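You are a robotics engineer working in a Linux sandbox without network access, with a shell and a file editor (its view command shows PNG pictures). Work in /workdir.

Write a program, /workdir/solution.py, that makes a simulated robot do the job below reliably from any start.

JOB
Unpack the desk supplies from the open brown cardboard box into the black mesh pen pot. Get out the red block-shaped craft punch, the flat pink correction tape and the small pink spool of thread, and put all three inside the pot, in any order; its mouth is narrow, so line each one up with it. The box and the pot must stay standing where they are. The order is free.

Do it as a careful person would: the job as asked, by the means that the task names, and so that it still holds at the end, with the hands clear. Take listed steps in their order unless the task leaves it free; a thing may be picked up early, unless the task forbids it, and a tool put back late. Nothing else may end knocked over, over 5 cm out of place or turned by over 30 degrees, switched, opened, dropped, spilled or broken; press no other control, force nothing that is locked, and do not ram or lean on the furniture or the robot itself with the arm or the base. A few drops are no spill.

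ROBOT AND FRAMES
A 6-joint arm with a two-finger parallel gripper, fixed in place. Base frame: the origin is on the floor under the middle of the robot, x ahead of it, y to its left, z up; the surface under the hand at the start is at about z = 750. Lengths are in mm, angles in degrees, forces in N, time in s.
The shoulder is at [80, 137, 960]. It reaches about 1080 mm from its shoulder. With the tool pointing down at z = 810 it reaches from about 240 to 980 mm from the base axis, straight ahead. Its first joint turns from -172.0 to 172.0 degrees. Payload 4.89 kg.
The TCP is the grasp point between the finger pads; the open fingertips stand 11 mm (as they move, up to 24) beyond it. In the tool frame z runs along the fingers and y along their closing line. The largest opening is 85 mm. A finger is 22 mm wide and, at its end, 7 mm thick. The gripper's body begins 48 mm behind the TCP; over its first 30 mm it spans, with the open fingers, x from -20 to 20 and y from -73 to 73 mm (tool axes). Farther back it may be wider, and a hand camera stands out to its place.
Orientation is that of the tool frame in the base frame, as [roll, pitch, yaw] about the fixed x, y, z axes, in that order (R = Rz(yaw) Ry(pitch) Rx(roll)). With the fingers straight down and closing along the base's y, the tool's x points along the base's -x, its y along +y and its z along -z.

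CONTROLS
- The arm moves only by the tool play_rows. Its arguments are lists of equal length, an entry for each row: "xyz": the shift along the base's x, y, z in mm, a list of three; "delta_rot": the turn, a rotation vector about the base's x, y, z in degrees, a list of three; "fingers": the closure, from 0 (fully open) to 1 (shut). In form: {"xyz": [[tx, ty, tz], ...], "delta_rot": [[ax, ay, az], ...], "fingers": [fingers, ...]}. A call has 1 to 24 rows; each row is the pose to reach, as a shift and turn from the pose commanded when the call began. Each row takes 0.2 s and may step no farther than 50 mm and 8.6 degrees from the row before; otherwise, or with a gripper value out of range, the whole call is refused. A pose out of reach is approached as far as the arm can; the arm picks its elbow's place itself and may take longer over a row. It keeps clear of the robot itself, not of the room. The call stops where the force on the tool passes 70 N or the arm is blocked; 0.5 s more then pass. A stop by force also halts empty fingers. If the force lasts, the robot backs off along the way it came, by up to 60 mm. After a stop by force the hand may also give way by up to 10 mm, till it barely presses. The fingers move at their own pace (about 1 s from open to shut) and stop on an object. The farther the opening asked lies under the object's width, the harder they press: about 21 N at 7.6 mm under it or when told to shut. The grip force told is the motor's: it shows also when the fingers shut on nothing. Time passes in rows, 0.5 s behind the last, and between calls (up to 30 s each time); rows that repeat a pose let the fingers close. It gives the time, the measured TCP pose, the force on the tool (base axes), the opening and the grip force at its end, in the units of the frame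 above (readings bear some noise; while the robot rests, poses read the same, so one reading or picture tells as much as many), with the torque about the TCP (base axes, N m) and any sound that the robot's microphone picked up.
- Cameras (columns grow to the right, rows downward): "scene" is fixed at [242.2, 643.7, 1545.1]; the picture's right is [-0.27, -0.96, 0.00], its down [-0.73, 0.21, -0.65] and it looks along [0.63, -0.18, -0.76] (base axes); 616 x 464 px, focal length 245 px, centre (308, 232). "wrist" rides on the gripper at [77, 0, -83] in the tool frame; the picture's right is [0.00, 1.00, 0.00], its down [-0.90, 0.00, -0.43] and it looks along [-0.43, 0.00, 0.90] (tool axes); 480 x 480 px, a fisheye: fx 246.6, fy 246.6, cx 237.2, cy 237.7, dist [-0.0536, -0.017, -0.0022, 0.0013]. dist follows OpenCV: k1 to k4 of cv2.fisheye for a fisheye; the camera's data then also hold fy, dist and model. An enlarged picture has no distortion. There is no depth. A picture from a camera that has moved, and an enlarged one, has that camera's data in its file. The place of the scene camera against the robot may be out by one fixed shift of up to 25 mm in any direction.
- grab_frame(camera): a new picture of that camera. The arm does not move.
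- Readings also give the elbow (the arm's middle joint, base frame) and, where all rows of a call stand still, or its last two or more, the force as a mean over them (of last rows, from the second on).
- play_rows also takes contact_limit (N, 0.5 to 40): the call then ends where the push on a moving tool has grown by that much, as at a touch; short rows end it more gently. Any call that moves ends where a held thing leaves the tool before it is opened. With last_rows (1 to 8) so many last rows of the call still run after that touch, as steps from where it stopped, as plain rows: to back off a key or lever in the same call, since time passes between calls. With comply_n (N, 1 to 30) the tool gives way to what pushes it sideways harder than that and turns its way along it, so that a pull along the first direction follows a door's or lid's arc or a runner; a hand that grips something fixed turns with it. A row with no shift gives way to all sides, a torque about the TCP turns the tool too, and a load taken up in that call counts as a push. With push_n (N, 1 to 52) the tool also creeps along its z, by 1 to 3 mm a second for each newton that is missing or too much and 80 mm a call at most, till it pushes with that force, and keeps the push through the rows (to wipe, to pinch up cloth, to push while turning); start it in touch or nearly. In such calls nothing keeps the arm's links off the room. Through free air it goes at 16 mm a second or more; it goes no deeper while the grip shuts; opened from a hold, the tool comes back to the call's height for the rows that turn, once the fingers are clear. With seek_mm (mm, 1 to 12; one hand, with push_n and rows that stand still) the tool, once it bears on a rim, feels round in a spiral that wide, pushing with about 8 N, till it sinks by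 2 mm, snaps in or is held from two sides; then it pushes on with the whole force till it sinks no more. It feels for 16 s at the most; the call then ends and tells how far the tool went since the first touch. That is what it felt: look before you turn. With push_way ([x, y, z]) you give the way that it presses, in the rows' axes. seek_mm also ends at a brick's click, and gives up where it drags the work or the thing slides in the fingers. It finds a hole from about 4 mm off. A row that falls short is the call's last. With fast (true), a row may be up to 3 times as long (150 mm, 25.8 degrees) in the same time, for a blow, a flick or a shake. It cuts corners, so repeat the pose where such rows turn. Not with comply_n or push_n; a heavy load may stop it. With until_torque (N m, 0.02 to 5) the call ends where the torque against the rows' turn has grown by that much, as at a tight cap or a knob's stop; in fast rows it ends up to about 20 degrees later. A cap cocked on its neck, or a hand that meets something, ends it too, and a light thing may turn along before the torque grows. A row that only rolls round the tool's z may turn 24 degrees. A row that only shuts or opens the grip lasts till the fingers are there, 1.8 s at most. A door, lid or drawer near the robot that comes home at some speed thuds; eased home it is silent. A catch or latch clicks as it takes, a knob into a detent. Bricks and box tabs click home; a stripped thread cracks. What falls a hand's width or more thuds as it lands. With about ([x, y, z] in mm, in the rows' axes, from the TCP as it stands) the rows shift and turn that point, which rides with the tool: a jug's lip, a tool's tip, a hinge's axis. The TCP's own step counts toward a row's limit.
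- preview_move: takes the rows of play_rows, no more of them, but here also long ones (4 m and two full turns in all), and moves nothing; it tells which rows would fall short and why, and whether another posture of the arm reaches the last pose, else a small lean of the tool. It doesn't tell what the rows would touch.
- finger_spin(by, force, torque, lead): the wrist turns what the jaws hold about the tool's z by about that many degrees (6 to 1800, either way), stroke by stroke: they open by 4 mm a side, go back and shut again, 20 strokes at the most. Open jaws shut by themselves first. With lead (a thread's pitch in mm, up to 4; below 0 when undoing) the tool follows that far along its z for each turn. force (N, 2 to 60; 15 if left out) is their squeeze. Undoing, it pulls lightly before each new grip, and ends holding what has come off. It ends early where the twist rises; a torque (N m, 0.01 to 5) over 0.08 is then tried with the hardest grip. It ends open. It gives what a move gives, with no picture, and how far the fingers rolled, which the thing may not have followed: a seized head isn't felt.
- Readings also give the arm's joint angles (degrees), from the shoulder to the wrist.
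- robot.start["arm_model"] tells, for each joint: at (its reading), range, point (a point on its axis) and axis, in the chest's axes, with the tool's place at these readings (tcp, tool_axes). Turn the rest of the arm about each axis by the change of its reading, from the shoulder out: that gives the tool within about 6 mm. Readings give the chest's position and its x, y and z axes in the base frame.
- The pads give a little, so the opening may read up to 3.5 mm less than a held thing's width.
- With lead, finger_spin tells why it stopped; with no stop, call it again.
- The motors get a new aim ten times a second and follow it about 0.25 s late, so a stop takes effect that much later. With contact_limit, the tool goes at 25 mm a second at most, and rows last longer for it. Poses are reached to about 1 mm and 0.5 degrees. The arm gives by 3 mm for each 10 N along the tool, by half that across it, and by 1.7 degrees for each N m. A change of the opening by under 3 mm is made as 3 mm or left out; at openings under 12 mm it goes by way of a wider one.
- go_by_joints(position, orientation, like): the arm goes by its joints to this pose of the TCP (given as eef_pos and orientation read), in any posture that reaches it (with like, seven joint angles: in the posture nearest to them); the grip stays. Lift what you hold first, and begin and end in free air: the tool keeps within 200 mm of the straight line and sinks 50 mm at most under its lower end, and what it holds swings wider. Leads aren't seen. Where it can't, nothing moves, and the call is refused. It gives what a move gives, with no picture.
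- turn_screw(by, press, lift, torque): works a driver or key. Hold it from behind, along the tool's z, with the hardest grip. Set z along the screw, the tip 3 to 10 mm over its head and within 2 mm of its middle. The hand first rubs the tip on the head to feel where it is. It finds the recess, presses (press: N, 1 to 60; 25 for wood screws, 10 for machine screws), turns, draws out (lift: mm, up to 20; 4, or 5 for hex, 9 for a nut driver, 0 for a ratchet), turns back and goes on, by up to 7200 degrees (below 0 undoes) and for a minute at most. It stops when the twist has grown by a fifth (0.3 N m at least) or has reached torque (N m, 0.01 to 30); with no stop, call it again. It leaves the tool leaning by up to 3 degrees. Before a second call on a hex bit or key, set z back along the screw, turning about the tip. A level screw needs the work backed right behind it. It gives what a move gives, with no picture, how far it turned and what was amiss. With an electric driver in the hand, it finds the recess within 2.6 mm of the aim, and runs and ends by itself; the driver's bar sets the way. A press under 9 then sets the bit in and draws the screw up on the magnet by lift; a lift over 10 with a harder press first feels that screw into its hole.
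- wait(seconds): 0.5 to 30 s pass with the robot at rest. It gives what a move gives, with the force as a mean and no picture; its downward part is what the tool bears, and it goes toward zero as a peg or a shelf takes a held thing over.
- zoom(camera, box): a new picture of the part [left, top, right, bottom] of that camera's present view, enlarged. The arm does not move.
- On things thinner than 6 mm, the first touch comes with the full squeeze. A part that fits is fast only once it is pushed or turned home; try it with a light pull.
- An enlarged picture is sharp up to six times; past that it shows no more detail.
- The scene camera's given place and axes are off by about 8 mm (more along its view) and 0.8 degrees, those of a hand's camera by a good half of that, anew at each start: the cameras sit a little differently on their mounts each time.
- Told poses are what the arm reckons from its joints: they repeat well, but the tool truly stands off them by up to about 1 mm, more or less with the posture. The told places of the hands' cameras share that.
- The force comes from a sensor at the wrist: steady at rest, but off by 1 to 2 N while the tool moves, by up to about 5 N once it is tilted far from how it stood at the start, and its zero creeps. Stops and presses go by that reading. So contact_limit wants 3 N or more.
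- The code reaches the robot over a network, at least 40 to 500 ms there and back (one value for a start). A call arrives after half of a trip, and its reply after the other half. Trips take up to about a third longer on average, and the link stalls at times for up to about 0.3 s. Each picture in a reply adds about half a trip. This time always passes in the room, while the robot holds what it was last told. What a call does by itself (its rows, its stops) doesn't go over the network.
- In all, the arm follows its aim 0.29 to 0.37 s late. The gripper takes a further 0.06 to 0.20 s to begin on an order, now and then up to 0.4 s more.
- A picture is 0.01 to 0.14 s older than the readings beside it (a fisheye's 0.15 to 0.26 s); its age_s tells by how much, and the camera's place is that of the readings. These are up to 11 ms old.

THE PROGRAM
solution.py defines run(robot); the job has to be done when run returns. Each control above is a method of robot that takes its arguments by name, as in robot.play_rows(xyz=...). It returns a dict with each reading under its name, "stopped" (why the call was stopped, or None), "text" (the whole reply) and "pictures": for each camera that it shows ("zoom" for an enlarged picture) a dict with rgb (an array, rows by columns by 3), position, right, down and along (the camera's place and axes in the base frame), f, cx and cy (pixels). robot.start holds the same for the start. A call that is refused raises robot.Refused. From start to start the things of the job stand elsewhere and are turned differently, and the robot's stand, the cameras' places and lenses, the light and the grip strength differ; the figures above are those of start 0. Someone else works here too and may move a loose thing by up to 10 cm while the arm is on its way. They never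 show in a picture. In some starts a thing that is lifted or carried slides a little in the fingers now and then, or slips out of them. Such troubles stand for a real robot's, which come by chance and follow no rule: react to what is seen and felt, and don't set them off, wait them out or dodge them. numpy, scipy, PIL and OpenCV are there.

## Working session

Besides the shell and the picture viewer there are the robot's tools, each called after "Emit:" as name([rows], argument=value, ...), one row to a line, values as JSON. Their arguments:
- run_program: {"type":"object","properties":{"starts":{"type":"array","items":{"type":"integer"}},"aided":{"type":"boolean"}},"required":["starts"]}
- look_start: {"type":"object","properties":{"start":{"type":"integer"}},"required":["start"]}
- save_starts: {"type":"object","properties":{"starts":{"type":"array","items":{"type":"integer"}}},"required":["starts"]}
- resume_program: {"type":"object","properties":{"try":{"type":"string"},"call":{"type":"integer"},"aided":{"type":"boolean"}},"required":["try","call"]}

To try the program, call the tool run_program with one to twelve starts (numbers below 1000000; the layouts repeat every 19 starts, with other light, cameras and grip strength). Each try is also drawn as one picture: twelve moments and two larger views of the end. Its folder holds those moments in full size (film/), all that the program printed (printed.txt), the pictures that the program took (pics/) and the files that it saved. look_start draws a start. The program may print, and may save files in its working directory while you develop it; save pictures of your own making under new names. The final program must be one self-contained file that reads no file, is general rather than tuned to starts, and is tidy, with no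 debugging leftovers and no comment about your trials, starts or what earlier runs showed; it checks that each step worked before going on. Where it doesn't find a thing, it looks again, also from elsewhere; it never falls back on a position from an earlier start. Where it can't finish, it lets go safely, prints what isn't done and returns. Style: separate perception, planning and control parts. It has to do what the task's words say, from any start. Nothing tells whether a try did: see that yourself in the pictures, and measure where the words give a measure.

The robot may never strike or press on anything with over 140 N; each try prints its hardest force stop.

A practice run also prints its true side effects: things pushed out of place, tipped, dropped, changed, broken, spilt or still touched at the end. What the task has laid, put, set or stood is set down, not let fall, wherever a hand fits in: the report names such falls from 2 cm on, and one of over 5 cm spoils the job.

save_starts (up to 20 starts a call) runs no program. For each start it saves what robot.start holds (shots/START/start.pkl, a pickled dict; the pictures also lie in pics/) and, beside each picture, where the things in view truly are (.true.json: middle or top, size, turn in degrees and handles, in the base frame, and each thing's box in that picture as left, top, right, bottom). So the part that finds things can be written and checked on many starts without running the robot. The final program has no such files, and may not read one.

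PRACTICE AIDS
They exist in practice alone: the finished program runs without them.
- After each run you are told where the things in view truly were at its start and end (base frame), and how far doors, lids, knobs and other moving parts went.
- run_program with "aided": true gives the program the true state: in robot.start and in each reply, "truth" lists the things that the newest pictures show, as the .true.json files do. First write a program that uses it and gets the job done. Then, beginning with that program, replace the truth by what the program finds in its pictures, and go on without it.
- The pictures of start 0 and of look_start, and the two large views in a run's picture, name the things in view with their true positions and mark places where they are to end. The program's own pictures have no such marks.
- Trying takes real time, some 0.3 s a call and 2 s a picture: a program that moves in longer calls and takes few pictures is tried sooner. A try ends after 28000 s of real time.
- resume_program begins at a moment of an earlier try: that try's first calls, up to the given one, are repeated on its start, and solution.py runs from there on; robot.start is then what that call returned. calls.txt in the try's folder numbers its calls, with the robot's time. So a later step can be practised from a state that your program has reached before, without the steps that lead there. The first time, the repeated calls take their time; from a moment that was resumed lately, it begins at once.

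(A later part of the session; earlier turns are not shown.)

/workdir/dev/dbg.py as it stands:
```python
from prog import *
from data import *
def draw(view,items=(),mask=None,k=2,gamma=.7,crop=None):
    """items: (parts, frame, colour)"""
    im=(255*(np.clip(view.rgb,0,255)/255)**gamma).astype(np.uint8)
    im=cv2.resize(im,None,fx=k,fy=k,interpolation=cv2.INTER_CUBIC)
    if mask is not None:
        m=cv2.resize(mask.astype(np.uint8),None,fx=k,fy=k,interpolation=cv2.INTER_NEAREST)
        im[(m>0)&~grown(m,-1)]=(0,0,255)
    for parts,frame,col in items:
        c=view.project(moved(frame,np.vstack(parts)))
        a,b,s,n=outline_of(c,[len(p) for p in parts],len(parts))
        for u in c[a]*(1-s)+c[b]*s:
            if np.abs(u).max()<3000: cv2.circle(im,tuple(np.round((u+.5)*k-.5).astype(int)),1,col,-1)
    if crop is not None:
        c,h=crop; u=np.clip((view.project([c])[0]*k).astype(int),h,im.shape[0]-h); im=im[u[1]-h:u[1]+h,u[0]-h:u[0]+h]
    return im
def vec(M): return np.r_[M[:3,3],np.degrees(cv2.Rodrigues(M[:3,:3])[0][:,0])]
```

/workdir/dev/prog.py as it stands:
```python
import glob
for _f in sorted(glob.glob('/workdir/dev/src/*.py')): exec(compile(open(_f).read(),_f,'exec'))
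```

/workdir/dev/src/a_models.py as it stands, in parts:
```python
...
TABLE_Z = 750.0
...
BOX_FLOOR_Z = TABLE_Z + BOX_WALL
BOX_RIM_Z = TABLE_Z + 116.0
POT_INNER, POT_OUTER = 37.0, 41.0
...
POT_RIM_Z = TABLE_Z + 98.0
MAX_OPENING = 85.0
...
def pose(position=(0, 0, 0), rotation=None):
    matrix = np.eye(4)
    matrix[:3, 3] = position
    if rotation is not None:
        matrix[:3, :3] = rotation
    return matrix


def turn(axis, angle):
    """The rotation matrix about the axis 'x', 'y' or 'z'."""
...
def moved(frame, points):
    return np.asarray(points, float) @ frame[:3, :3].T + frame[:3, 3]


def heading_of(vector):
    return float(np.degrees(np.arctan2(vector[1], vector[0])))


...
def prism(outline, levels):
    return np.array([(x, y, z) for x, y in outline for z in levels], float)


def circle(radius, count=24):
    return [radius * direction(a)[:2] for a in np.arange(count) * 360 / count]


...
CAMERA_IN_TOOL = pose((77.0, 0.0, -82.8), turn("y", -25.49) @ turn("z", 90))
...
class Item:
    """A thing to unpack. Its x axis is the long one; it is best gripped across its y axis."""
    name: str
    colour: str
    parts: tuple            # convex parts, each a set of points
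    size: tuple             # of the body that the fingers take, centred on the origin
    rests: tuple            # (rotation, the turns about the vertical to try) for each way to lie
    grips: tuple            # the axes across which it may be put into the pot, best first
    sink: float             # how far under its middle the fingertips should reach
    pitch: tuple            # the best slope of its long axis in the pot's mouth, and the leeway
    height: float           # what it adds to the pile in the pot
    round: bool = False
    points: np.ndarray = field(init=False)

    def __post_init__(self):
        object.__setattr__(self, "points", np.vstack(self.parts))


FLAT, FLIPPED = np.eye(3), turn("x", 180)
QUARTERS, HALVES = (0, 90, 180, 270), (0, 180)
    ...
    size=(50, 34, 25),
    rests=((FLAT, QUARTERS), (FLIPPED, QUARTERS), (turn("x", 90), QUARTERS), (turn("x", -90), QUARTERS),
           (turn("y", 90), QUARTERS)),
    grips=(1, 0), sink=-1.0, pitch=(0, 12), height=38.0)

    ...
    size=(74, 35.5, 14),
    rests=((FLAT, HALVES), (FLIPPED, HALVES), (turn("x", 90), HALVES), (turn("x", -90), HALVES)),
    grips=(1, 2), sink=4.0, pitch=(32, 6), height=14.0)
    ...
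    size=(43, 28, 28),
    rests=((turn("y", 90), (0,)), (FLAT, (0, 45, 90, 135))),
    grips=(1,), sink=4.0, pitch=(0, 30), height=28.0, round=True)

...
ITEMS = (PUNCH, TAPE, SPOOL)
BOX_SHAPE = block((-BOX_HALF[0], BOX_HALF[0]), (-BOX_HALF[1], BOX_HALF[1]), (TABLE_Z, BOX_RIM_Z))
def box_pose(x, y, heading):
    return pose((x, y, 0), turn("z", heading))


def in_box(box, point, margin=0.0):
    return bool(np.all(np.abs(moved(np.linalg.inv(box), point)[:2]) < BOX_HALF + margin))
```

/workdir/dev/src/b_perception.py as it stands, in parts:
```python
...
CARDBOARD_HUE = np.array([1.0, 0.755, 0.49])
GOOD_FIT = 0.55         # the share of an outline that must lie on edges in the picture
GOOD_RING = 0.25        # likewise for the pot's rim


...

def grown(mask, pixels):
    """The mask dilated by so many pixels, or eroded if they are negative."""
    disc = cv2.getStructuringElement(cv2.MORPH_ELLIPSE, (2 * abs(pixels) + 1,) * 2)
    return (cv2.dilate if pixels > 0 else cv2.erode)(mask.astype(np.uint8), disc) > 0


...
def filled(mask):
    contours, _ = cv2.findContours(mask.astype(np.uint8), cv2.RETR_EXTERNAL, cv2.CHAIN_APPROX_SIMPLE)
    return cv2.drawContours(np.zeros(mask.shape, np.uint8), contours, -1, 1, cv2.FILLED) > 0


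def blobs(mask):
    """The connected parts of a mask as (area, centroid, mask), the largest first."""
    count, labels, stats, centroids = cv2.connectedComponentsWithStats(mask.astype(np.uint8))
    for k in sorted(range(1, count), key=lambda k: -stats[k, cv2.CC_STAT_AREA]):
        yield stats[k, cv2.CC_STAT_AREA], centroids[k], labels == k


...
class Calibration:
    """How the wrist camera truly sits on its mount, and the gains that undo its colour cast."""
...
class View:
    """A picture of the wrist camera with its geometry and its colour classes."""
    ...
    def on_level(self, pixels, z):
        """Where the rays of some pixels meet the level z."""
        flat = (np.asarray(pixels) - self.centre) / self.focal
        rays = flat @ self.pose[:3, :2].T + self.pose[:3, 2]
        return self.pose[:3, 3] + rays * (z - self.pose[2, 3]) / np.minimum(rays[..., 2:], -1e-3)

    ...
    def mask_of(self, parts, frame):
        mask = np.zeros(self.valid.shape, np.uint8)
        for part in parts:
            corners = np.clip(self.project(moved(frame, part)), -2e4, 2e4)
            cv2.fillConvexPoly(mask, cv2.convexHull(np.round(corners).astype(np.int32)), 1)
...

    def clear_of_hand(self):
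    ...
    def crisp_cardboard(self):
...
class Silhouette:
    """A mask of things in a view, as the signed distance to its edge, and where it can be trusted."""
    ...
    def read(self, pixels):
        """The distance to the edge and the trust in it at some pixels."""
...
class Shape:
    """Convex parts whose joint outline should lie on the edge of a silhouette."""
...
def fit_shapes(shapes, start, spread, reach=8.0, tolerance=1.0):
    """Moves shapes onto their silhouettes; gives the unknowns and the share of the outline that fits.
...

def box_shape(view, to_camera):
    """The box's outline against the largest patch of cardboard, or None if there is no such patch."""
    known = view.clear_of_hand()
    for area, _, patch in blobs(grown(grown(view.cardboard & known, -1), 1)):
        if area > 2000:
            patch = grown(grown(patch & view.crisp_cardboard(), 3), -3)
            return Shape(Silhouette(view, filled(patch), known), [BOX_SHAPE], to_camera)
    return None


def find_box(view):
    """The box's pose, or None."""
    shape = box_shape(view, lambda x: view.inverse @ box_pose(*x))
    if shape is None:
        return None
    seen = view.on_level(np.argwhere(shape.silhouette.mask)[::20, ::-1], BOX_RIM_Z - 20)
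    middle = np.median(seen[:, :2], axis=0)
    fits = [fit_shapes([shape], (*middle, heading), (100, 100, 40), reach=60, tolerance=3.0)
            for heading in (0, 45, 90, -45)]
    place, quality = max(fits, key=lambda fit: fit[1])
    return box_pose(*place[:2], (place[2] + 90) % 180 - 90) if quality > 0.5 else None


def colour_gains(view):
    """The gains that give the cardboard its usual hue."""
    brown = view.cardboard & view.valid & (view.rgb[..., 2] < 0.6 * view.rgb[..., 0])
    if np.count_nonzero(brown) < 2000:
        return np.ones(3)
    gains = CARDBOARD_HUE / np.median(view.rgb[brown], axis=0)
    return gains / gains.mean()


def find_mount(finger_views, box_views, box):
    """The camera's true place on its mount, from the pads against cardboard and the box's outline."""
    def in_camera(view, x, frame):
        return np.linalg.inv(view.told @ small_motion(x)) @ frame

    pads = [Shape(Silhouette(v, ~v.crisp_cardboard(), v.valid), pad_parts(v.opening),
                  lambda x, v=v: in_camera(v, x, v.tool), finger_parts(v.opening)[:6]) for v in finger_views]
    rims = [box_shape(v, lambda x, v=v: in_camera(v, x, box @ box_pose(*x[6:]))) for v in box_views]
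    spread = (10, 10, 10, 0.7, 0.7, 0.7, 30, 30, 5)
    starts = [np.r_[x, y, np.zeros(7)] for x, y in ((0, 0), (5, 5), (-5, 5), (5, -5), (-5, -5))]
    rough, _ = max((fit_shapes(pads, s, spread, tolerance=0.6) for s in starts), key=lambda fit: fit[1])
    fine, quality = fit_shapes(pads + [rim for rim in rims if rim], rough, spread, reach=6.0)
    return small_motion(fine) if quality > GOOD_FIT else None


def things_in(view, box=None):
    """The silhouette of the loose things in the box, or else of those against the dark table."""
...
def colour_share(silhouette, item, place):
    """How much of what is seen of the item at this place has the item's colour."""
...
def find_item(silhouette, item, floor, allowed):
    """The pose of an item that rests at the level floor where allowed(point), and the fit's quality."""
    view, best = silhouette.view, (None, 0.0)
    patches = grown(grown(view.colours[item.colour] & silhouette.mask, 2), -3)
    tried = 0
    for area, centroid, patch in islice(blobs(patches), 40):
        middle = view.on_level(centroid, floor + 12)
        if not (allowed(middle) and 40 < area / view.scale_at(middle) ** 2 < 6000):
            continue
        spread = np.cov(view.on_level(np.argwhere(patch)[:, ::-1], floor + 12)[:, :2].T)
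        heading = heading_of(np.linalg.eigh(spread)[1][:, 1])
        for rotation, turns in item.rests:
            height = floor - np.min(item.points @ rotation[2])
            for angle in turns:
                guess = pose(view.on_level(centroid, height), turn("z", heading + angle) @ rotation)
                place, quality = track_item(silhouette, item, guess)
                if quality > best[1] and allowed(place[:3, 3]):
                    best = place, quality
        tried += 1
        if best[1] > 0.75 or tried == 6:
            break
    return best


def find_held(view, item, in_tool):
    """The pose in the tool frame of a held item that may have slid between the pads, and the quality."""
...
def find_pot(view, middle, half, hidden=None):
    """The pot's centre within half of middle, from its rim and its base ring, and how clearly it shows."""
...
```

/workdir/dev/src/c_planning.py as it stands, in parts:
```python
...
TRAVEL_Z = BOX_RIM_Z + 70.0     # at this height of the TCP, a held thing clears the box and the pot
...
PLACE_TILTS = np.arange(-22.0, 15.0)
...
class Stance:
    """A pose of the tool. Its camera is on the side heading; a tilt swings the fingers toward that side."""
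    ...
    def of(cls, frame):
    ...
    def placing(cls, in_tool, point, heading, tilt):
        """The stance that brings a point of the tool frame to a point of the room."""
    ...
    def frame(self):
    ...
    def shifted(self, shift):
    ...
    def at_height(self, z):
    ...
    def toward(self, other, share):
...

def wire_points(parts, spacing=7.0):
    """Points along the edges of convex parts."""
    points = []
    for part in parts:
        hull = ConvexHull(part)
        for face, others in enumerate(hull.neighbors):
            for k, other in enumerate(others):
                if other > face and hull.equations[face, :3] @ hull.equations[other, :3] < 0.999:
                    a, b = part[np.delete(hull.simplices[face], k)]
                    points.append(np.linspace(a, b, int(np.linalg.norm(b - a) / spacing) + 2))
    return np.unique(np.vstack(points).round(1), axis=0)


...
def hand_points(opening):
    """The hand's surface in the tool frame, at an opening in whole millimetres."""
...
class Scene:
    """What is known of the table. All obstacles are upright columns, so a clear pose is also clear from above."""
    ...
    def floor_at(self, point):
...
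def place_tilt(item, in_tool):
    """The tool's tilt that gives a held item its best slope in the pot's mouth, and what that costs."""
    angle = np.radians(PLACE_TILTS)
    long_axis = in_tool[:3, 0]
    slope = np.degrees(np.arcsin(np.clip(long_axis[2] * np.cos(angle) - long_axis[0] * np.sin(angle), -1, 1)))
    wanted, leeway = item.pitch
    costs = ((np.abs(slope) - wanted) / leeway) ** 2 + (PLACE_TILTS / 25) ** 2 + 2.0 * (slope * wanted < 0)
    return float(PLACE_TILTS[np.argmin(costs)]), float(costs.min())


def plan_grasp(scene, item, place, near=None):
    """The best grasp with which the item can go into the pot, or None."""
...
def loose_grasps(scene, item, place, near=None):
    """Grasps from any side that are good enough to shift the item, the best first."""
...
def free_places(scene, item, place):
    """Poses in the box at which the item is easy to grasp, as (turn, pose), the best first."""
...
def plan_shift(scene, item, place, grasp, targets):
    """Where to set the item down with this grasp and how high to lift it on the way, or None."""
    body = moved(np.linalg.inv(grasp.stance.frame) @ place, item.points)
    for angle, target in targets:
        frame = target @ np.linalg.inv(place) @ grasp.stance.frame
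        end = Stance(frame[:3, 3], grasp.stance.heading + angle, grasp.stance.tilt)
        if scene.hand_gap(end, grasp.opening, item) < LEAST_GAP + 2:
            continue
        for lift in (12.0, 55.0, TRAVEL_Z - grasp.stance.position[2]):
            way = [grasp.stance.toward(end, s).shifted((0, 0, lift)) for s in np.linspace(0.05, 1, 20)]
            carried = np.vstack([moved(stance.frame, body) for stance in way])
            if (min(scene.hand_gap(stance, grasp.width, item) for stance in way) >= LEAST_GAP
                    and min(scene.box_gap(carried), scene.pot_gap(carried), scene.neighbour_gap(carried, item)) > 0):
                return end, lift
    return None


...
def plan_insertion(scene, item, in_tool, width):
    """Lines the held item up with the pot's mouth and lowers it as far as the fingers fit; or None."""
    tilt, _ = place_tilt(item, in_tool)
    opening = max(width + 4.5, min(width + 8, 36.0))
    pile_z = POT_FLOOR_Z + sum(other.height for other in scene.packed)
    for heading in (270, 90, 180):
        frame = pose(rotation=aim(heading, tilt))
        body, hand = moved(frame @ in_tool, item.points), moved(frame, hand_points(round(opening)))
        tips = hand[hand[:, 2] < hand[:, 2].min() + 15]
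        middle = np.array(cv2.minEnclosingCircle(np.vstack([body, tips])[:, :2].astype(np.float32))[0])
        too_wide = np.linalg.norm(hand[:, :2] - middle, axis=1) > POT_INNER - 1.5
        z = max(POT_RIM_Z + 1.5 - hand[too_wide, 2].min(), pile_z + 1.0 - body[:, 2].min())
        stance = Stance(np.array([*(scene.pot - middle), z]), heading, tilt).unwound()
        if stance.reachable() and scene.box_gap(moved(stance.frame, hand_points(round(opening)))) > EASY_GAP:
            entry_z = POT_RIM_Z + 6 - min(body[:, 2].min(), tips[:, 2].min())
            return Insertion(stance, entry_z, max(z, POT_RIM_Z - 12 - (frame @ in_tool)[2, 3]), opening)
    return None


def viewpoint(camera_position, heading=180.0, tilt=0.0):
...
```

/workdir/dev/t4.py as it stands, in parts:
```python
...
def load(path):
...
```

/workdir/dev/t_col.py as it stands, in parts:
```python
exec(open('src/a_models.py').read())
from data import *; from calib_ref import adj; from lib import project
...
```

```bash
cd /workdir/dev && python3 - <<'EOF'
p='src/c_planning.py'; s=open(p).read()
s=s.replace("(PLACE_TILTS / 25) ** 2","(PLACE_TILTS / 12) ** 2")
s=s.replace("body = moved(np.linalg.inv(grasp.stance.frame) @ place, item.points)","body = moved(np.linalg.inv(grasp.stance.frame) @ place, wire_points(item.parts))")
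s=s.replace("body, hand = moved(frame @ in_tool, item.points), moved(frame, hand_points(round(opening)))","body, hand = moved(frame @ in_tool, item.points), moved(frame, hand_points(round(width)))")
s=s.replace("> POT_INNER - 1.5","> POT_INNER - 2")
open(p,'w').write(s)
p='src/a_models.py'; s=open(p).read()
s=s.replace("pitch=(0, 12)","pitch=(0, 8)").replace("pitch=(0, 30)","pitch=(0, 20)")
open(p,'w').write(s)
p='src/b_perception.py'; s=open(p).read()
s=s.replace('''def grown(mask, pixels):''','''def zoom_box(lens, in_camera, radius):
    """The part of the fisheye picture that shows a ball round a point of the camera frame."""
    distance, off_axis = np.linalg.norm(in_camera), max(np.hypot(*in_camera[:2]), 1e-6)
    angle = min(np.arctan2(off_axis, in_camera[2]), 0.75)
    bent = angle * np.polyval([*lens["dist"][::-1], 1.0], angle ** 2)
    centre = np.array([lens["cx"], lens["cy"]]) + lens["f"] * bent * in_camera[:2] / off_axis
    half = np.clip(lens["f"] * np.arctan(radius / distance), 40, 120)
    centre = np.clip(centre, half, np.array(lens["rgb"].shape[1::-1]) - half)
    return [int(value) for value in (*(centre - half), *(centre + half))]


def grown(mask, pixels):''')
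s=s.replace('''def box_shape(view, to_camera):
    """The box's outline against the largest patch of cardboard, or None if there is no such patch."""
    known = view.clear_of_hand()
    for area, _, patch in blobs(grown(grown(view.cardboard & known, -1), 1)):
        if area > 2000:
            patch = grown(grown(patch & view.crisp_cardboard(), 3), -3)
            return Shape(Silhouette(view, filled(patch), known), [BOX_SHAPE], to_camera)
    return None
''','''def cardboard_patches(view):
    """The large patches of cardboard in a view as (where they seem to be, mask), the largest first."""
    patches = blobs(grown(grown(view.cardboard & view.clear_of_hand(), -1), 1))
    return [(np.median(view.on_level(np.argwhere(patch)[::20, ::-1], BOX_RIM_Z - 20), axis=0), patch)
            for area, _, patch in islice(patches, 3) if area > 2000]


def box_shape(view, patch, to_camera):
    mask = filled(grown(grown(patch & view.crisp_cardboard(), 3), -3))
    return Shape(Silhouette(view, mask, view.clear_of_hand()), [BOX_SHAPE], to_camera)
''')
a=s.index('def find_box(view):'); b=s.index('def colour_gains')
s=s[:a]+'''def find_box(view):
    """The box's pose, or None."""
    for middle, patch in cardboard_patches(view):
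        shape = box_shape(view, patch, lambda x: view.inverse @ box_pose(*x))
        fits = [fit_shapes([shape], (*middle[:2], heading), (100, 100, 40), reach=60, tolerance=3.0)
                for heading in (0, 45, 90, -45)]
        place, quality = max(fits, key=lambda fit: fit[1])
        if quality > GOOD_FIT:
            return box_pose(*place[:2], (place[2] + 90) % 180 - 90)
    return None


'''+s[b:]
s=s.replace("def find_mount(finger_views, box_views, box):","def find_mount(finger_views, box_view, box):")
s=s.replace('''    rims = [box_shape(v, lambda x, v=v: in_camera(v, x, box @ box_pose(*x[6:]))) for v in box_views]
''','''    rims = [box_shape(box_view, patch, lambda x: in_camera(box_view, x, box @ box_pose(*x[6:])))
            for middle, patch in cardboard_patches(box_view) if in_box(box, middle)]
''').replace("pads + [rim for rim in rims if rim]","pads + rims[:1]")
s=s.replace('''        for rotation, turns in item.rests:
''','''        for rotation, turns, rarity in item.rests:
''').replace('''                if quality > best[1] and allowed(place[:3, 3]):
                    best = place, quality
''','''                if quality - rarity > best[1] and allowed(place[:3, 3]):
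                    best = place, quality - rarity
''')
s+='''

def colour_in_pot(view, item, pot):
    """The area in mm2, at the level of the rim, that the item's colour takes up within the pot's mouth."""
    mouth = view.mask_of([prism(circle(POT_INNER), (POT_RIM_Z,))], pose((*pot, 0)))
    patch = grown(grown(view.colours[item.colour] & mouth, -2), 2)
    return np.count_nonzero(patch) / np.count_nonzero(mouth) * np.pi * POT_INNER ** 2
'''
open(p,'w').write(s)
p='src/a_models.py'; s=open(p).read()
s=s.replace('''    rests=((FLAT, QUARTERS), (FLIPPED, QUARTERS), (turn("x", 90), QUARTERS), (turn("x", -90), QUARTERS),
           (turn("y", 90), QUARTERS)),''','''    rests=((FLAT, QUARTERS, 0), (FLIPPED, QUARTERS, 0.06), (turn("x", 90), QUARTERS, 0.06),
           (turn("x", -90), QUARTERS, 0.06), (turn("y", 90), QUARTERS, 0.06)),''')
s=s.replace('''((FLAT, HALVES), (FLIPPED, HALVES), (turn("x", 90), HALVES), (turn("x", -90), HALVES))''','''((FLAT, HALVES, 0), (FLIPPED, HALVES, 0.02), (turn("x", 90), HALVES, 0.08), (turn("x", -90), HALVES, 0.08))''')
s=s.replace('''((turn("y", 90), (0,)), (FLAT, (0, 45, 90, 135)))''','''((turn("y", 90), (0,), 0), (FLAT, (0, 45, 90, 135), 0))''')
s=s.replace("# (rotation, the turns about the vertical to try) for each way to lie","# for each way to lie: the rotation, the turns to try and how rare it is")
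open(p,'w').write(s)
EOF
cat > src/d_control.py <<'EOF'


# ======================================================================================
# Control
# ======================================================================================

TOUCH_FORCE = 3.5
ATTEMPTS = 12


class Setback(Exception):
    """A step did not work out; the hand has to get clear and look again."""


class Arm:
    """Moves, grips and takes pictures."""

    def __init__(self, robot):
        self.robot, self.reading = robot, robot.start
        self.lens = robot.start["pictures"]["wrist"]
        self.calibration = Calibration()
        self.frame = self.measured_frame()
        self.closure = 0.0

    def measured_frame(self):
        rotation = Rotation.from_euler("xyz", self.reading["orientation"], degrees=True)
        return pose(self.reading["eef_pos"], rotation.as_matrix())

    @property
    def stance(self):
        return Stance.of(self.frame)

    @property
    def width(self):
        return float(self.reading["grip_width"])

    @property
    def holding(self):
        return self.closure == 1.0 and self.width > 6

    def play(self, frames, **limits):
        """Plays poses as rows and tells whether the last one was reached."""
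        for first in range(0, len(frames), 20):
            rows = frames[first:first + 20]
            turns = Rotation.from_matrix([row[:3, :3] @ self.frame[:3, :3].T for row in rows])
            self.reading = self.robot.play_rows(
                xyz=[(row[:3, 3] - self.frame[:3, 3]).tolist() for row in rows],
                delta_rot=turns.as_rotvec(degrees=True).tolist(), fingers=[self.closure] * len(rows), **limits)
            if self.reading["stopped"]:
                self.frame = self.measured_frame()
                return False
            self.frame = rows[-1]
        return bool(np.linalg.norm(self.measured_frame()[:3, 3] - self.frame[:3, 3]) < 8)

    def rows_to(self, target, step):
        start = self.stance
        angle = np.hypot(target.heading - start.heading, target.tilt - start.tilt)
        count = int(max(np.linalg.norm(target.position - start.position) / step, angle / 7.5)) + 1
        return [start.toward(target, (k + 1) / count).frame for k in range(count)] + [target.frame] * 2

    def move(self, target, step=35.0):
        """Goes straight through free air."""
        if not self.play(self.rows_to(target, step)):
            raise Setback(self.reading["stopped"] or "the arm fell short")

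    def feel(self, target, step=5.0):
        """Goes straight and slowly; tells whether it got there without touching anything."""
        held = self.holding
        arrived = self.play(self.rows_to(target, step), contact_limit=TOUCH_FORCE)
        if held and not self.holding:
            raise Setback("the thing slipped out")
        return arrived

    def rise(self):
        if self.frame[2, 3] < TRAVEL_Z - 3:
            self.move(self.stance.at_height(TRAVEL_Z), step=20.0)

    def travel(self, target):
        """Goes up, and across to the target or to the travel height over it."""
        self.rise()
        self.move(target.at_height(max(target.position[2], TRAVEL_Z)))

    def set_opening(self, opening):
        self.closure = float(np.clip(1 - opening / MAX_OPENING, 0, 1))
        self.play([self.frame] * 4)

    def look(self, point=None, radius=60.0):
        """A picture of the wrist camera, enlarged round a point if one is given."""
        if point is None:
            picture = self.robot.grab_frame(camera="wrist")["pictures"]["wrist"]
        else:
            camera = self.frame @ CAMERA_IN_TOOL @ self.calibration.mount
            box = zoom_box(self.lens, moved(np.linalg.inv(camera), point), radius)
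            picture = self.robot.zoom(camera="wrist", box=box)["pictures"]["zoom"]
        view = View(picture, self.width, self.calibration)
        self.frame = view.tool
        return view


class Job:
    """Finds the box and the pot, and packs the items one after the other."""

    def __init__(self, robot):
        self.arm, self.scene = Arm(robot), Scene()
        self.last_grasp = None      # where the held thing can be put back
        self.pot_before = {}        # each item's colour area in the pot before it goes in

    # ----- Finding things -----

    def survey(self, spot):
        """A wide picture from high over a spot of the table."""
        self.arm.travel(viewpoint((spot[0] - 25, spot[1], BOX_RIM_Z + 210)))
        return self.arm.look()

    def table_spots(self, near):
        """Spots whose pictures cover the table within reach, the nearest first."""
        spots = [np.array([640.0, y]) for y in (-450, -200, 50, 300, 550)]
        return sorted(spots, key=lambda spot: np.linalg.norm(spot - near[:2]))

    def locate_box(self):
        arm = self.arm
        view = View(arm.lens, arm.width, arm.calibration)
        for spot in [None, *self.table_spots(arm.frame[:3, 3])]:
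            view = view if spot is None else self.survey(spot)
            arm.calibration.gains = arm.calibration.gains * colour_gains(view)
            for middle, _ in cardboard_patches(View(view.picture, view.opening, arm.calibration)):
                for _ in range(2):
                    if middle[0] < 300 or np.linalg.norm(middle[:2]) > 900:
                        break
                    above = self.survey(middle)
                    box = find_box(above)
                    if box is None:
                        break
                    if np.linalg.norm(box[:2, 3] - middle[:2]) < 50:
                        self.scene.box = box
                        return above
                    middle = box[:3, 3]
        raise Setback("the box was not found")

    def calibrate(self, box_view):
        """Measures the camera's mount and colour cast with the fingers just over the box."""
        arm, box = self.arm, self.scene.box
        arm.calibration.gains = arm.calibration.gains * colour_gains(box_view)
        box_view = View(box_view.picture, box_view.opening, arm.calibration)
        for shift in (0, -60, 60):
            stance = Stance(moved(box, (0, shift, BOX_RIM_Z + 32)) - (25, 0, 0), 180.0)
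            arm.travel(stance)
            arm.move(stance)
            views = []
            for opening in (MAX_OPENING, 40.0):
                arm.set_opening(opening)
                views.append(arm.look(moved(arm.frame, (0, 0, 0)), 70.0))
            mount = find_mount(views, box_view, box)
            if mount is not None:
                arm.calibration.mount = mount
                return
        raise Setback("the camera's mount could not be measured")

    def over_pot(self, pot):
        """Looks down into a pot that is thought to be at this place; gives the view and its centre or None."""
        self.arm.travel(viewpoint((pot[0], pot[1] - 10, POT_RIM_Z + 185), 270.0, 10.0))
        view = self.arm.look((*pot, POT_RIM_Z), 75.0)
        centre, quality = find_pot(view, pot, 25.0)
        return view, (centre if quality > GOOD_RING else None)

    def locate_pot(self):
        """Finds the pot afresh, first near where it was last seen; gives a view into it."""
        known = self.scene.pot
        if known is not None:
            view, centre = self.over_pot(known)
            if centre is not None:
                self.scene.pot = centre
                return view
        for spot in self.table_spots(self.scene.box[:2, 3] - (0, 400) if known is None else known):
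            guess, quality = find_pot(self.survey(spot), spot, 260.0)
            if quality > GOOD_RING and not in_box(self.scene.box, (*guess, 0)):
                view, centre = self.over_pot(guess)
                if centre is not None:
                    self.scene.pot = centre
                    return view
        raise Setback("the pot was not found")

    def sight(self, item, point):
        """The pose of an item near a point, from an enlarged picture, and the quality of the fit."""
        box = self.scene.box if in_box(self.scene.box, point) else None
        silhouette = things_in(self.arm.look(point), box)

        def allowed(other):
            return np.linalg.norm(other[:2] - point[:2]) < 45

        return find_item(silhouette, item, self.scene.floor_at(point), allowed)

    def locate_in_box(self, item):
        """Updates the box and what lies in it; gives the item's pose or None."""
        scene = self.scene
        for shift in (0, 70):
            view = self.survey(moved(scene.box, (0, shift, 0)))
            box = find_box(view)
            scene.box = scene.box if box is None else box
            silhouette, scene.loose = things_in(view, scene.box), {}
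            for other in ITEMS:
                if other not in scene.packed:
                    place, quality = find_item(silhouette, other, BOX_FLOOR_Z, lambda p: in_box(scene.box, p))
                    if quality > POOR_FIT:
                        scene.loose[other] = place
            if item in scene.loose:
                place, quality = self.sight(item, scene.loose[item][:3, 3])
                if quality > POOR_FIT:
                    return place
        return None

    def locate_on_table(self, item):
        """Looks for an item that has fallen outside the box; gives its pose or None."""
        scene = self.scene
        for spot in self.table_spots((scene.box[:2, 3] + scene.pot) / 2):
            def allowed(point):
                return np.linalg.norm(point[:2] - spot) < 280 and not in_box(scene.box, point)

            rough, quality = find_item(things_in(self.survey(spot)), item, TABLE_Z, allowed)
            if quality > POOR_FIT:
                self.arm.travel(viewpoint((rough[0, 3] - 20, rough[1, 3], BOX_RIM_Z + 160)))
                place, quality = self.sight(item, rough[:3, 3])
                if quality > GOOD_FIT:
                    return place
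        return None

    def is_in_pot(self, item):
        view = self.locate_pot()
        areas = {other: colour_in_pot(view, other, self.scene.pot) for other in ITEMS}
        arrived = areas[item] > self.pot_before[item] + 100
        if arrived:
            self.pot_before = areas
        return arrived

    # ----- Handling things -----

    def take(self, item, place, planner):
        """Grips the item, checking it on the way down; planner(place, near) gives a grasp or None."""
        arm = self.arm
        grasp = planner(place, None)
        arm.set_opening(grasp.opening)
        arm.travel(grasp.stance)
        if not arm.feel(grasp.stance.shifted((0, 0, 50))):
            raise Setback("the hand touched something on its way down")
        place, quality = self.sight(item, place[:3, 3])
        better = planner(place, grasp.stance) if quality > POOR_FIT else None
        if better is None or not alike(better.stance, grasp.stance):
            raise Setback("it does not lie as it did")
        if abs(better.opening - grasp.opening) > 3:
            arm.set_opening(better.opening)
        arm.feel(better.stance.shifted((0, 0, 40)))
        arm.feel(better.stance, step=4.0)
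        if arm.frame[2, 3] > better.stance.position[2] + 4:
            raise Setback("the fingers touched something before they were round it")
        box = self.scene.box if in_box(self.scene.box, place[:3, 3]) else None
        silhouette = things_in(arm.look(place[:3, 3]), box)
        if colour_share(silhouette, item, place) < 0.2:
            raise Setback("it is no longer between the fingers")
        self.last_grasp = better
        in_tool = np.linalg.inv(arm.frame) @ place
        arm.set_opening(0)
        if not arm.holding:
            raise Setback("the fingers closed on nothing")
        return better, place, in_tool

    def set_down(self, stance, opening):
        """Lowers the held thing until it rests, lets go and rises."""
        self.arm.feel(stance.shifted((0, 0, 8)))
        self.arm.feel(stance.shifted((0, 0, 0.5)), step=2.0)
        self.arm.set_opening(opening)
        self.arm.rise()

    def shift(self, item, place):
        """Moves an item that cannot be gripped for the pot to a freer place in the box."""
        arm, scene = self.arm, self.scene
        targets = free_places(scene, item, place)

        def planner(place, near):
            grasps = loose_grasps(scene, item, place, near)[:15]
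            return next((g for g in grasps if plan_shift(scene, item, place, g, targets)), None)

        if planner(place, None) is None:
            raise Setback("there is no room for the fingers round it")
        grasp, place, _ = self.take(item, place, planner)
        end, lift = plan_shift(scene, item, place, grasp, targets)
        if not (arm.feel(arm.stance.shifted((0, 0, lift))) and arm.feel(end.shifted((0, 0, lift)))):
            end = arm.stance.at_height(end.position[2])
        self.set_down(end, grasp.opening)

    def line_up(self, item, in_tool):
        """Measures the pot and the held item in one picture; gives the insertion and the item's pose in the hand."""
        arm, scene = self.arm, self.scene
        pinch = in_tool[:3, 3]
        for _ in range(2):
            arm.travel(Stance.placing(pinch, (scene.pot[0], scene.pot[1] + 65, TRAVEL_Z - 15), 270.0, 12.0))
            view = arm.look((scene.pot[0], scene.pot[1] + 30, POT_RIM_Z + 35), 75.0)
            measured, quality = find_held(view, item, in_tool)
            in_tool = measured if quality > GOOD_FIT else in_tool
            centre, quality = find_pot(view, scene.pot, 25.0, view.mask_of(item.parts, view.tool @ in_tool))
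            if quality > GOOD_RING:
                scene.pot = centre
                insertion = plan_insertion(scene, item, in_tool, arm.width)
                if insertion:
                    return insertion, in_tool
            self.locate_pot()
        raise Setback("it could not be lined up with the pot")

    def insert(self, item, in_tool):
        """Lowers the held item into the pot and lets go once it is within the mouth."""
        arm = self.arm
        for _ in range(3):
            plan, in_tool = self.line_up(item, in_tool)
            arm.travel(plan.stance)
            if arm.feel(plan.stance.at_height(plan.entry_z)):
                arm.feel(plan.stance, step=2.5)
            if arm.frame[2, 3] > plan.inside_z + 1.5:
                continue
            view = arm.look((*self.scene.pot, POT_RIM_Z), 70.0)
            centre, quality = find_pot(view, self.scene.pot, 15.0)
            if quality > FAINT_RING and np.linalg.norm(centre - self.scene.pot) < 10:
                arm.set_opening(plan.opening)
                arm.move(arm.stance.at_height(plan.entry_z), step=8.0)
                return
        raise Setback("it did not go into the pot's mouth")

    def get_clear(self):
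        """Puts back what the hand still holds, and rises with the fingers open."""
        arm = self.arm
        for _ in range(3):
            try:
                if arm.holding:
                    arm.travel(self.last_grasp.stance)
                    self.set_down(self.last_grasp.stance, self.last_grasp.opening)
                arm.rise()
                arm.set_opening(MAX_OPENING)
                return
            except Setback as setback:
                print(f"While getting clear: {setback}.")

    def pack(self, item):
        """Gets one item into the pot; tells whether it is there."""
        scene = self.scene
        for _ in range(ATTEMPTS):
            try:
                place = self.locate_in_box(item)
                if place is None and self.is_in_pot(item):
                    return True
                place = self.locate_on_table(item) if place is None else place
                if place is None:
                    print(f"The {item.name} cannot be seen anywhere.")
                    return False
                if plan_grasp(scene, item, place) is None:
                    self.shift(item, place)
                    continue
                grasp, _, in_tool = self.take(item, place, lambda place, near: plan_grasp(scene, item, place, near))
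                if abs(self.arm.width - grasp.width) > 4:
                    raise Setback("the grip is not as wide as the thing")
                self.insert(item, in_tool)
                if self.is_in_pot(item):
                    return True
            except Setback as setback:
                print(f"The {item.name}: {setback}.")
                self.get_clear()
        return False

    def run(self):
        try:
            self.arm.set_opening(MAX_OPENING)
            self.calibrate(self.locate_box())
            view = self.locate_pot()
            self.pot_before = {item: colour_in_pot(view, item, self.scene.pot) for item in ITEMS}
            for item in ITEMS:
                if self.pack(item):
                    self.scene.packed.append(item)
        except (Setback, self.arm.robot.Refused) as trouble:
            print(f"Giving up: {trouble}.")
        self.get_clear()
        missing = [item.name for item in ITEMS if item not in self.scene.packed]
        print("Not in the pot: " + ", ".join(missing) + "." if missing else "All three things are in the pot.")


def run(robot):
    Job(robot).run()
EOF
python3 - <<'EOF'
p='src/b_perception.py'; s=open(p).read()
s=s.replace('''GOOD_FIT = 0.55         # the share of an outline that must lie on edges in the picture
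GOOD_RING = 0.25        # likewise for the pot's rim
''','''GOOD_FIT, POOR_FIT = 0.55, 0.25         # the share of an outline that lies on edges in the picture
GOOD_RING, FAINT_RING = 0.42, 0.2       # likewise for the pot's rim
''')
open(p,'w').write(s)
p='src/c_planning.py'; s=open(p).read()
s=s.replace('''def wire_points(''','''def alike(one, other):
    return (np.linalg.norm(one.position - other.position) < 8
            and abs(one.heading - other.heading) + abs(one.tilt - other.tilt) < 9)


def wire_points(''')
open(p,'w').write(s)
EOF
cat > hook.py <<'EOF'


# ---- development hooks ----
import pickle, time, sys
LOG = []
TRUTH = {}
def _short(v):
    if isinstance(v, np.ndarray):
        if v.shape == (4, 4):
            return f"<{v[:3,3].round(1).tolist()} h{heading_of(v[:,0]):.0f} xz{v[2,0]:.2f} zz{v[2,2]:.2f}>"
        return str(v.round(1).tolist())
    if isinstance(v, (tuple, list)): return "(" + ", ".join(_short(x) for x in v[:4]) + ")"
    if isinstance(v, float): return f"{v:.2f}"
    if isinstance(v, Stance): return f"S{v.position.round(1).tolist()} h{v.heading:.0f} t{v.tilt:.0f}"
    if isinstance(v, Grasp): return f"G[{_short(v.stance)} w{v.width:.0f} c{v.cost:.1f}]"
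    if isinstance(v, Insertion): return f"I[{_short(v.stance)} e{v.entry_z:.0f} i{v.inside_z:.0f}]"
    if isinstance(v, Item): return v.name[-5:]
    if isinstance(v, (View, Silhouette)): return "."
    return str(v)[:60]
DETAIL = open("detail.txt", "w")
def note(*a): print(*a, file=DETAIL, flush=True)
_print = print
def print(*a, **k):
    _print(*a, **k)
    if "file" not in k: _print("##", *a, file=DETAIL, flush=True)
def _wrap(name):
    f = globals()[name]
    def g(*a, **k):
        r = f(*a, **k)
        if sys._getframe(1).f_code.co_name not in ("free_places",):
            note("   ", name, *[_short(x) for x in a if isinstance(x, Item)], "->", _short(r))
        LOG.append(dict(kind=name, args=[x for x in a if isinstance(x, (np.ndarray, float))], item=[x.name for x in a if isinstance(x, Item)], result=r if name.startswith(("find", "colour")) else None)) if name.startswith(("find", "colour")) else None
        return r
    globals()[name] = g
for _n in ("find_box", "find_mount", "find_item", "find_held", "find_pot", "colour_in_pot", "plan_grasp", "plan_insertion", "plan_shift"): _wrap(_n)
NAMES = ("craft punch", "correction tape", "thread spool", "pen pot", "sachets stock box")
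class Spy:
    def __init__(s, robot): s.r = robot; s.start = robot.start; s.Refused = robot.Refused; s.n = 0; s.job = None
    def play_rows(s, **k):
        o = s.r.play_rows(**k); s.n += 1
        if o["stopped"] or "contact_limit" in k or not np.any(np.abs(k["xyz"]) > .01):
            note(f"{s.n} t{o['t']} {sys._getframe(3).f_code.co_name}/{sys._getframe(2).f_code.co_name} {o['eef_pos']} w{o['grip_width']} F{o['contact_force']} {(o['stopped'] or '')[:60]} {o.get('heard') or ''}")
        return o
    def pic(s, o, key):
        s.n += 1; T = {t["name"]: t for t in o.get("truth") or []}
        fr = sys._getframe(3); tag = fr.f_code.co_name + "<" + fr.f_back.f_code.co_name
        a = s.job.arm
        LOG.append(dict(kind="pic", n=s.n, tag=tag, cam=o["pictures"][key], truth=T, width=a.width, mount=a.calibration.mount, gains=a.calibration.gains))
        note(f"{s.n} PIC {tag} f{o['pictures'][key]['f']:.0f}", " | ".join(f"{n[-5:]} {[int(v) for v in T[n]['centre']]} y{T[n]['yaw']:.0f} t{T[n]['tilt']}" for n in NAMES if n in T))
        return o
    def grab_frame(s, **k): return s.pic(s.r.grab_frame(**k), "wrist")
    def zoom(s, **k): return s.pic(s.r.zoom(**k), "zoom")
def run(robot):
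    spy = Spy(robot); spy.job = Job(spy); t0 = time.time()
    try:
        globals().get("scenario", Job.run)(spy.job)
    finally:
        pickle.dump(LOG, open("log.pkl", "wb"))
        print("calls", spy.n, "t", spy.job.arm.reading["t"], "real", round(time.time() - t0))
EOF
cat > build.sh <<'EOF'
#!/bin/bash
# build.sh [extra files]: joins the parts into solution.py
cd /workdir/dev; cat src/*.py "$@" > ../solution.py; python3 -m py_compile ../solution.py && rm -rf ../__pycache__
EOF
chmod +x build.sh; ./build.sh hook.py
cat > t5.py <<'EOF'
from dbg import *
import json
for s in range(19):
    d=pickle.load(open(f'../shots/{s}/start.pkl','rb')); cal=Calibration()
    T={t['name']:t for f in glob.glob(f'../shots/{s}/pics/*.true.json') for t in (lambda j:j if isinstance(j,list) else j['things'])(json.load(open(f)))}
    v=View(d['pictures']['wrist'],85,cal); cal.gains=colour_gains(v); v=View(d['pictures']['wrist'],85,cal)
    print(s,cal.gains.round(2),T['sachets stock box']['centre'],[(m[:2].round().tolist(),int(p.sum())) for m,p in cardboard_patches(v)])
EOF
python3 t5.py
```

```text
0 [0.97 1.   1.04] [640.0, 200.0, 808.0] [([624.0, 220.0], 35847)]
1 [0.94 0.97 1.09] [640.0, 200.0, 808.0] [([610.0, 217.0], 22324)]
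2 [1.02 1.   0.99] [640.0, 200.0, 808.0] [([631.0, 217.0], 21711)]
3 [0.97 0.99 1.04] [690.0, 150.0, 808.0] [([663.0, 155.0], 20976)]
4 [0.96 1.   1.04] [590.0, 200.0, 808.0] [([580.0, 219.0], 37753)]
5 [0.97 1.01 1.03] [640.0, 150.0, 808.0] [([608.0, 162.0], 28527)]Traceback (most recent call last):
  File "/workdir/dev/t5.py", line 7, in <module>
    print(s,cal.gains.round(2),T['sachets stock box']['centre'],[(m[:2].round().tolist(),int(p.sum())) for m,p in cardboard_patches(v)])
                               ~^^^^^^^^^^^^^^^^^^^^^
KeyError: 'sachets stock box'
```

```bash
cd /workdir/dev && sed -i "s/T\['sachets stock box'\]\['centre'\]/T.get('sachets stock box',T.get('craft punch',{})).get('centre')/" t5.py && python3 t5.py | tail -13
```

```text
6 [0.96 0.98 1.06] [690.0, 250.0, 765.0] [([685.0, 272.0], 25001)]
7 [0.92 1.   1.07] [690.0, 200.0, 808.0] [([669.0, 226.0], 20274)]
8 [0.94 0.99 1.08] [640.0, 250.0, 765.0] [([639.0, 209.0], 27630)]
9 [0.94 1.   1.05] [590.0, 250.0, 765.0] [([581.0, 255.0], 23621)]
10 [0.82 0.94 1.24] [590.0, 200.0, 808.0] [([544.0, 236.0], 11517)]
11 [0.9  0.99 1.1 ] [640.0, 200.0, 765.0] [([625.0, 211.0], 31999)]
12 [0.93 1.   1.08] [690.0, 250.0, 765.0] [([644.0, 295.0], 10699)]
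13 [0.85 0.98 1.17] [690.0, 200.0, 765.0] [([670.0, 220.0], 22252)]
14 [0.95 1.01 1.05] [690.0, 150.0, 808.0] [([665.0, 158.0], 15931), ([946.0, 1127.0], 3355), ([1183.0, 1276.0], 3121)]
15 [0.94 0.98 1.07] [640.0, 150.0, 765.0] [([564.0, 145.0], 11457), ([809.0, 1215.0], 10076)]
16 [0.95 0.98 1.07] [690.0, 200.0, 765.0] [([594.0, 143.0], 6491), ([834.0, 1215.0], 6291), ([671.0, 353.0], 3787)]
17 [0.9  0.99 1.11] [690.0, 200.0, 765.0] [([670.0, 195.0], 20137)]
18 [0.95 1.   1.05] [640.0, 200.0, 765.0] [([615.0, 230.0], 12263), ([914.0, 1225.0], 8511)]
```

Emit:
run_program(starts=[0,1], aided=true)

```text
start 0: the program ran to its end; ended at 171 s after 90 calls; force stops 0; side effects: none; picture: runs/009_start0/film.png
truly, at the start (base frame, mm): correction tape middle [640.0, 110.0, 760.0], turned -90.0 degrees; pen pot middle [730.0, -64.0, 799.0], turned -145.0 degrees; craft punch middle [640.0, 200.0, 765.0], turned -90.0 degrees; thread spool middle [640.0, 285.0, 774.0], turned -90.0 degrees; sachets stock box middle [640.0, 200.0, 808.0], turned 0.0 degrees; punch button middle [638.0, 200.0, 785.0], slid to -0.0 (shut 0.0, open 6.0); bead bracelet middle [860.0, 76.0, 755.0], turned -90.0 degrees; reading sticker middle [868.0, 144.0, 750.0], turned -90.0 degrees; blossom note pack middle [867.0, 219.0, 751.0], turned -90.0 degrees; review notepad middle [879.0, -52.0, 752.0], turned -89.0 degrees; flower ruler middle [901.0, 24.0, 751.0], turned -89.0 degrees
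truly, at the end (base frame, mm): correction tape middle [726.0, -62.0, 798.0], turned -112.0 degrees; pen pot middle [731.0, -64.0, 799.0], turned -145.0 degrees; craft punch middle [731.0, -64.0, 766.0], turned -1.0 degrees; thread spool middle [728.0, -75.0, 818.0], turned -141.0 degrees; bead bracelet middle [860.0, 76.0, 755.0], turned -90.0 degrees; review notepad middle [879.0, -52.0, 752.0], turned -89.0 degrees; flower ruler middle [901.0, 24.0, 751.0], turned -89.0 degrees; sachets stock box middle [640.0, 200.0, 808.0], turned 0.0 degrees; reading sticker middle [868.0, 144.0, 750.0], turned -90.0 degrees; bouquet sticker middle [926.0, 84.0, 750.0], turned -90.0 degrees; chilli sticker sheet middle [889.0, -170.0, 750.0], its own corners [[798.0, -110.0, 750.0], [801.0, -233.0, 751.0], [979.0, -230.0, 750.0], [977.0, -107.0, 750.0]], 100% lying open; dark rose sticker middle [979.0, -15.0, 750.0], turned -90.0 degrees; library card sticker middle [927.0, 139.0, 750.0], turned -90.0 degrees; cushion sticker middle [985.0, -62.0, 750.0], turned -90.0 degrees; blossom note pack middle [867.0, 219.0, 751.0], turned -90.0 degrees; tube cap middle [921.0, -225.0, 764.0], turned 87.0 degrees
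truly, parts that move: punch button slides from 0 (shut) to 6 (open) mm: -0 at the start, -0 to -0 on the way, -0 at the end
All three things are in the pot.
calls 90 t 170.7 real 235

start 1: the program ran to its end; ended at 235 s after 103 calls; force stops 0; side effects: none; picture: runs/009_start1/film.png
truly, at the start (base frame, mm): correction tape middle [640.0, 110.0, 760.0], turned -90.0 degrees; pen pot middle [660.0, -354.0, 799.0], turned -150.0 degrees; craft punch middle [640.0, 200.0, 765.0], turned -90.0 degrees; thread spool middle [640.0, 285.0, 774.0], turned -90.0 degrees; sachets stock box middle [640.0, 200.0, 808.0], turned 0.0 degrees; punch button middle [638.0, 200.0, 785.0], slid to -0.0 (shut 0.0, open 6.0)
truly, at the end (base frame, mm): correction tape middle [657.0, -352.0, 798.0], turned -116.0 degrees; pen pot middle [661.0, -354.0, 799.0], turned -150.0 degrees; craft punch middle [662.0, -355.0, 766.0], turned -3.0 degrees; thread spool middle [666.0, -365.0, 817.0], turned -24.0 degrees; eye patch sachet middle [870.0, -285.0, 754.0], turned -85.0 degrees; face mask sachet middle [879.0, -375.0, 751.0], turned -88.0 degrees; tube cap middle [921.0, -225.0, 764.0], turned 87.0 degrees; chilli sticker sheet middle [889.0, -170.0, 750.0], its own corners [[798.0, -110.0, 750.0], [801.0, -233.0, 751.0], [979.0, -230.0, 750.0], [977.0, -107.0, 750.0]], 100% lying open; hand cream tube middle [977.0, -228.0, 760.0], turned 87.0 degrees; review notepad middle [879.0, -52.0, 752.0], turned -89.0 degrees; lip mask sachet middle [992.0, -285.0, 752.0], turned -89.0 degrees; towel bear middle [1024.0, -397.0, 772.0]; shower steamer middle [1046.0, -326.0, 760.0], turned -90.0 degrees; cushion sticker middle [985.0, -62.0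, 750.0], turned -90.0 degrees; flower ruler middle [901.0, 24.0, 751.0], turned -89.0 degrees
truly, parts that move: punch button slides from 0 (shut) to 6 (open) mm: -0 at the start, -0 to -0 on the way, -0 at the end
The craft punch: it is no longer between the fingers.
All three things are in the pot.
calls 103 t 235.1 real 316
```

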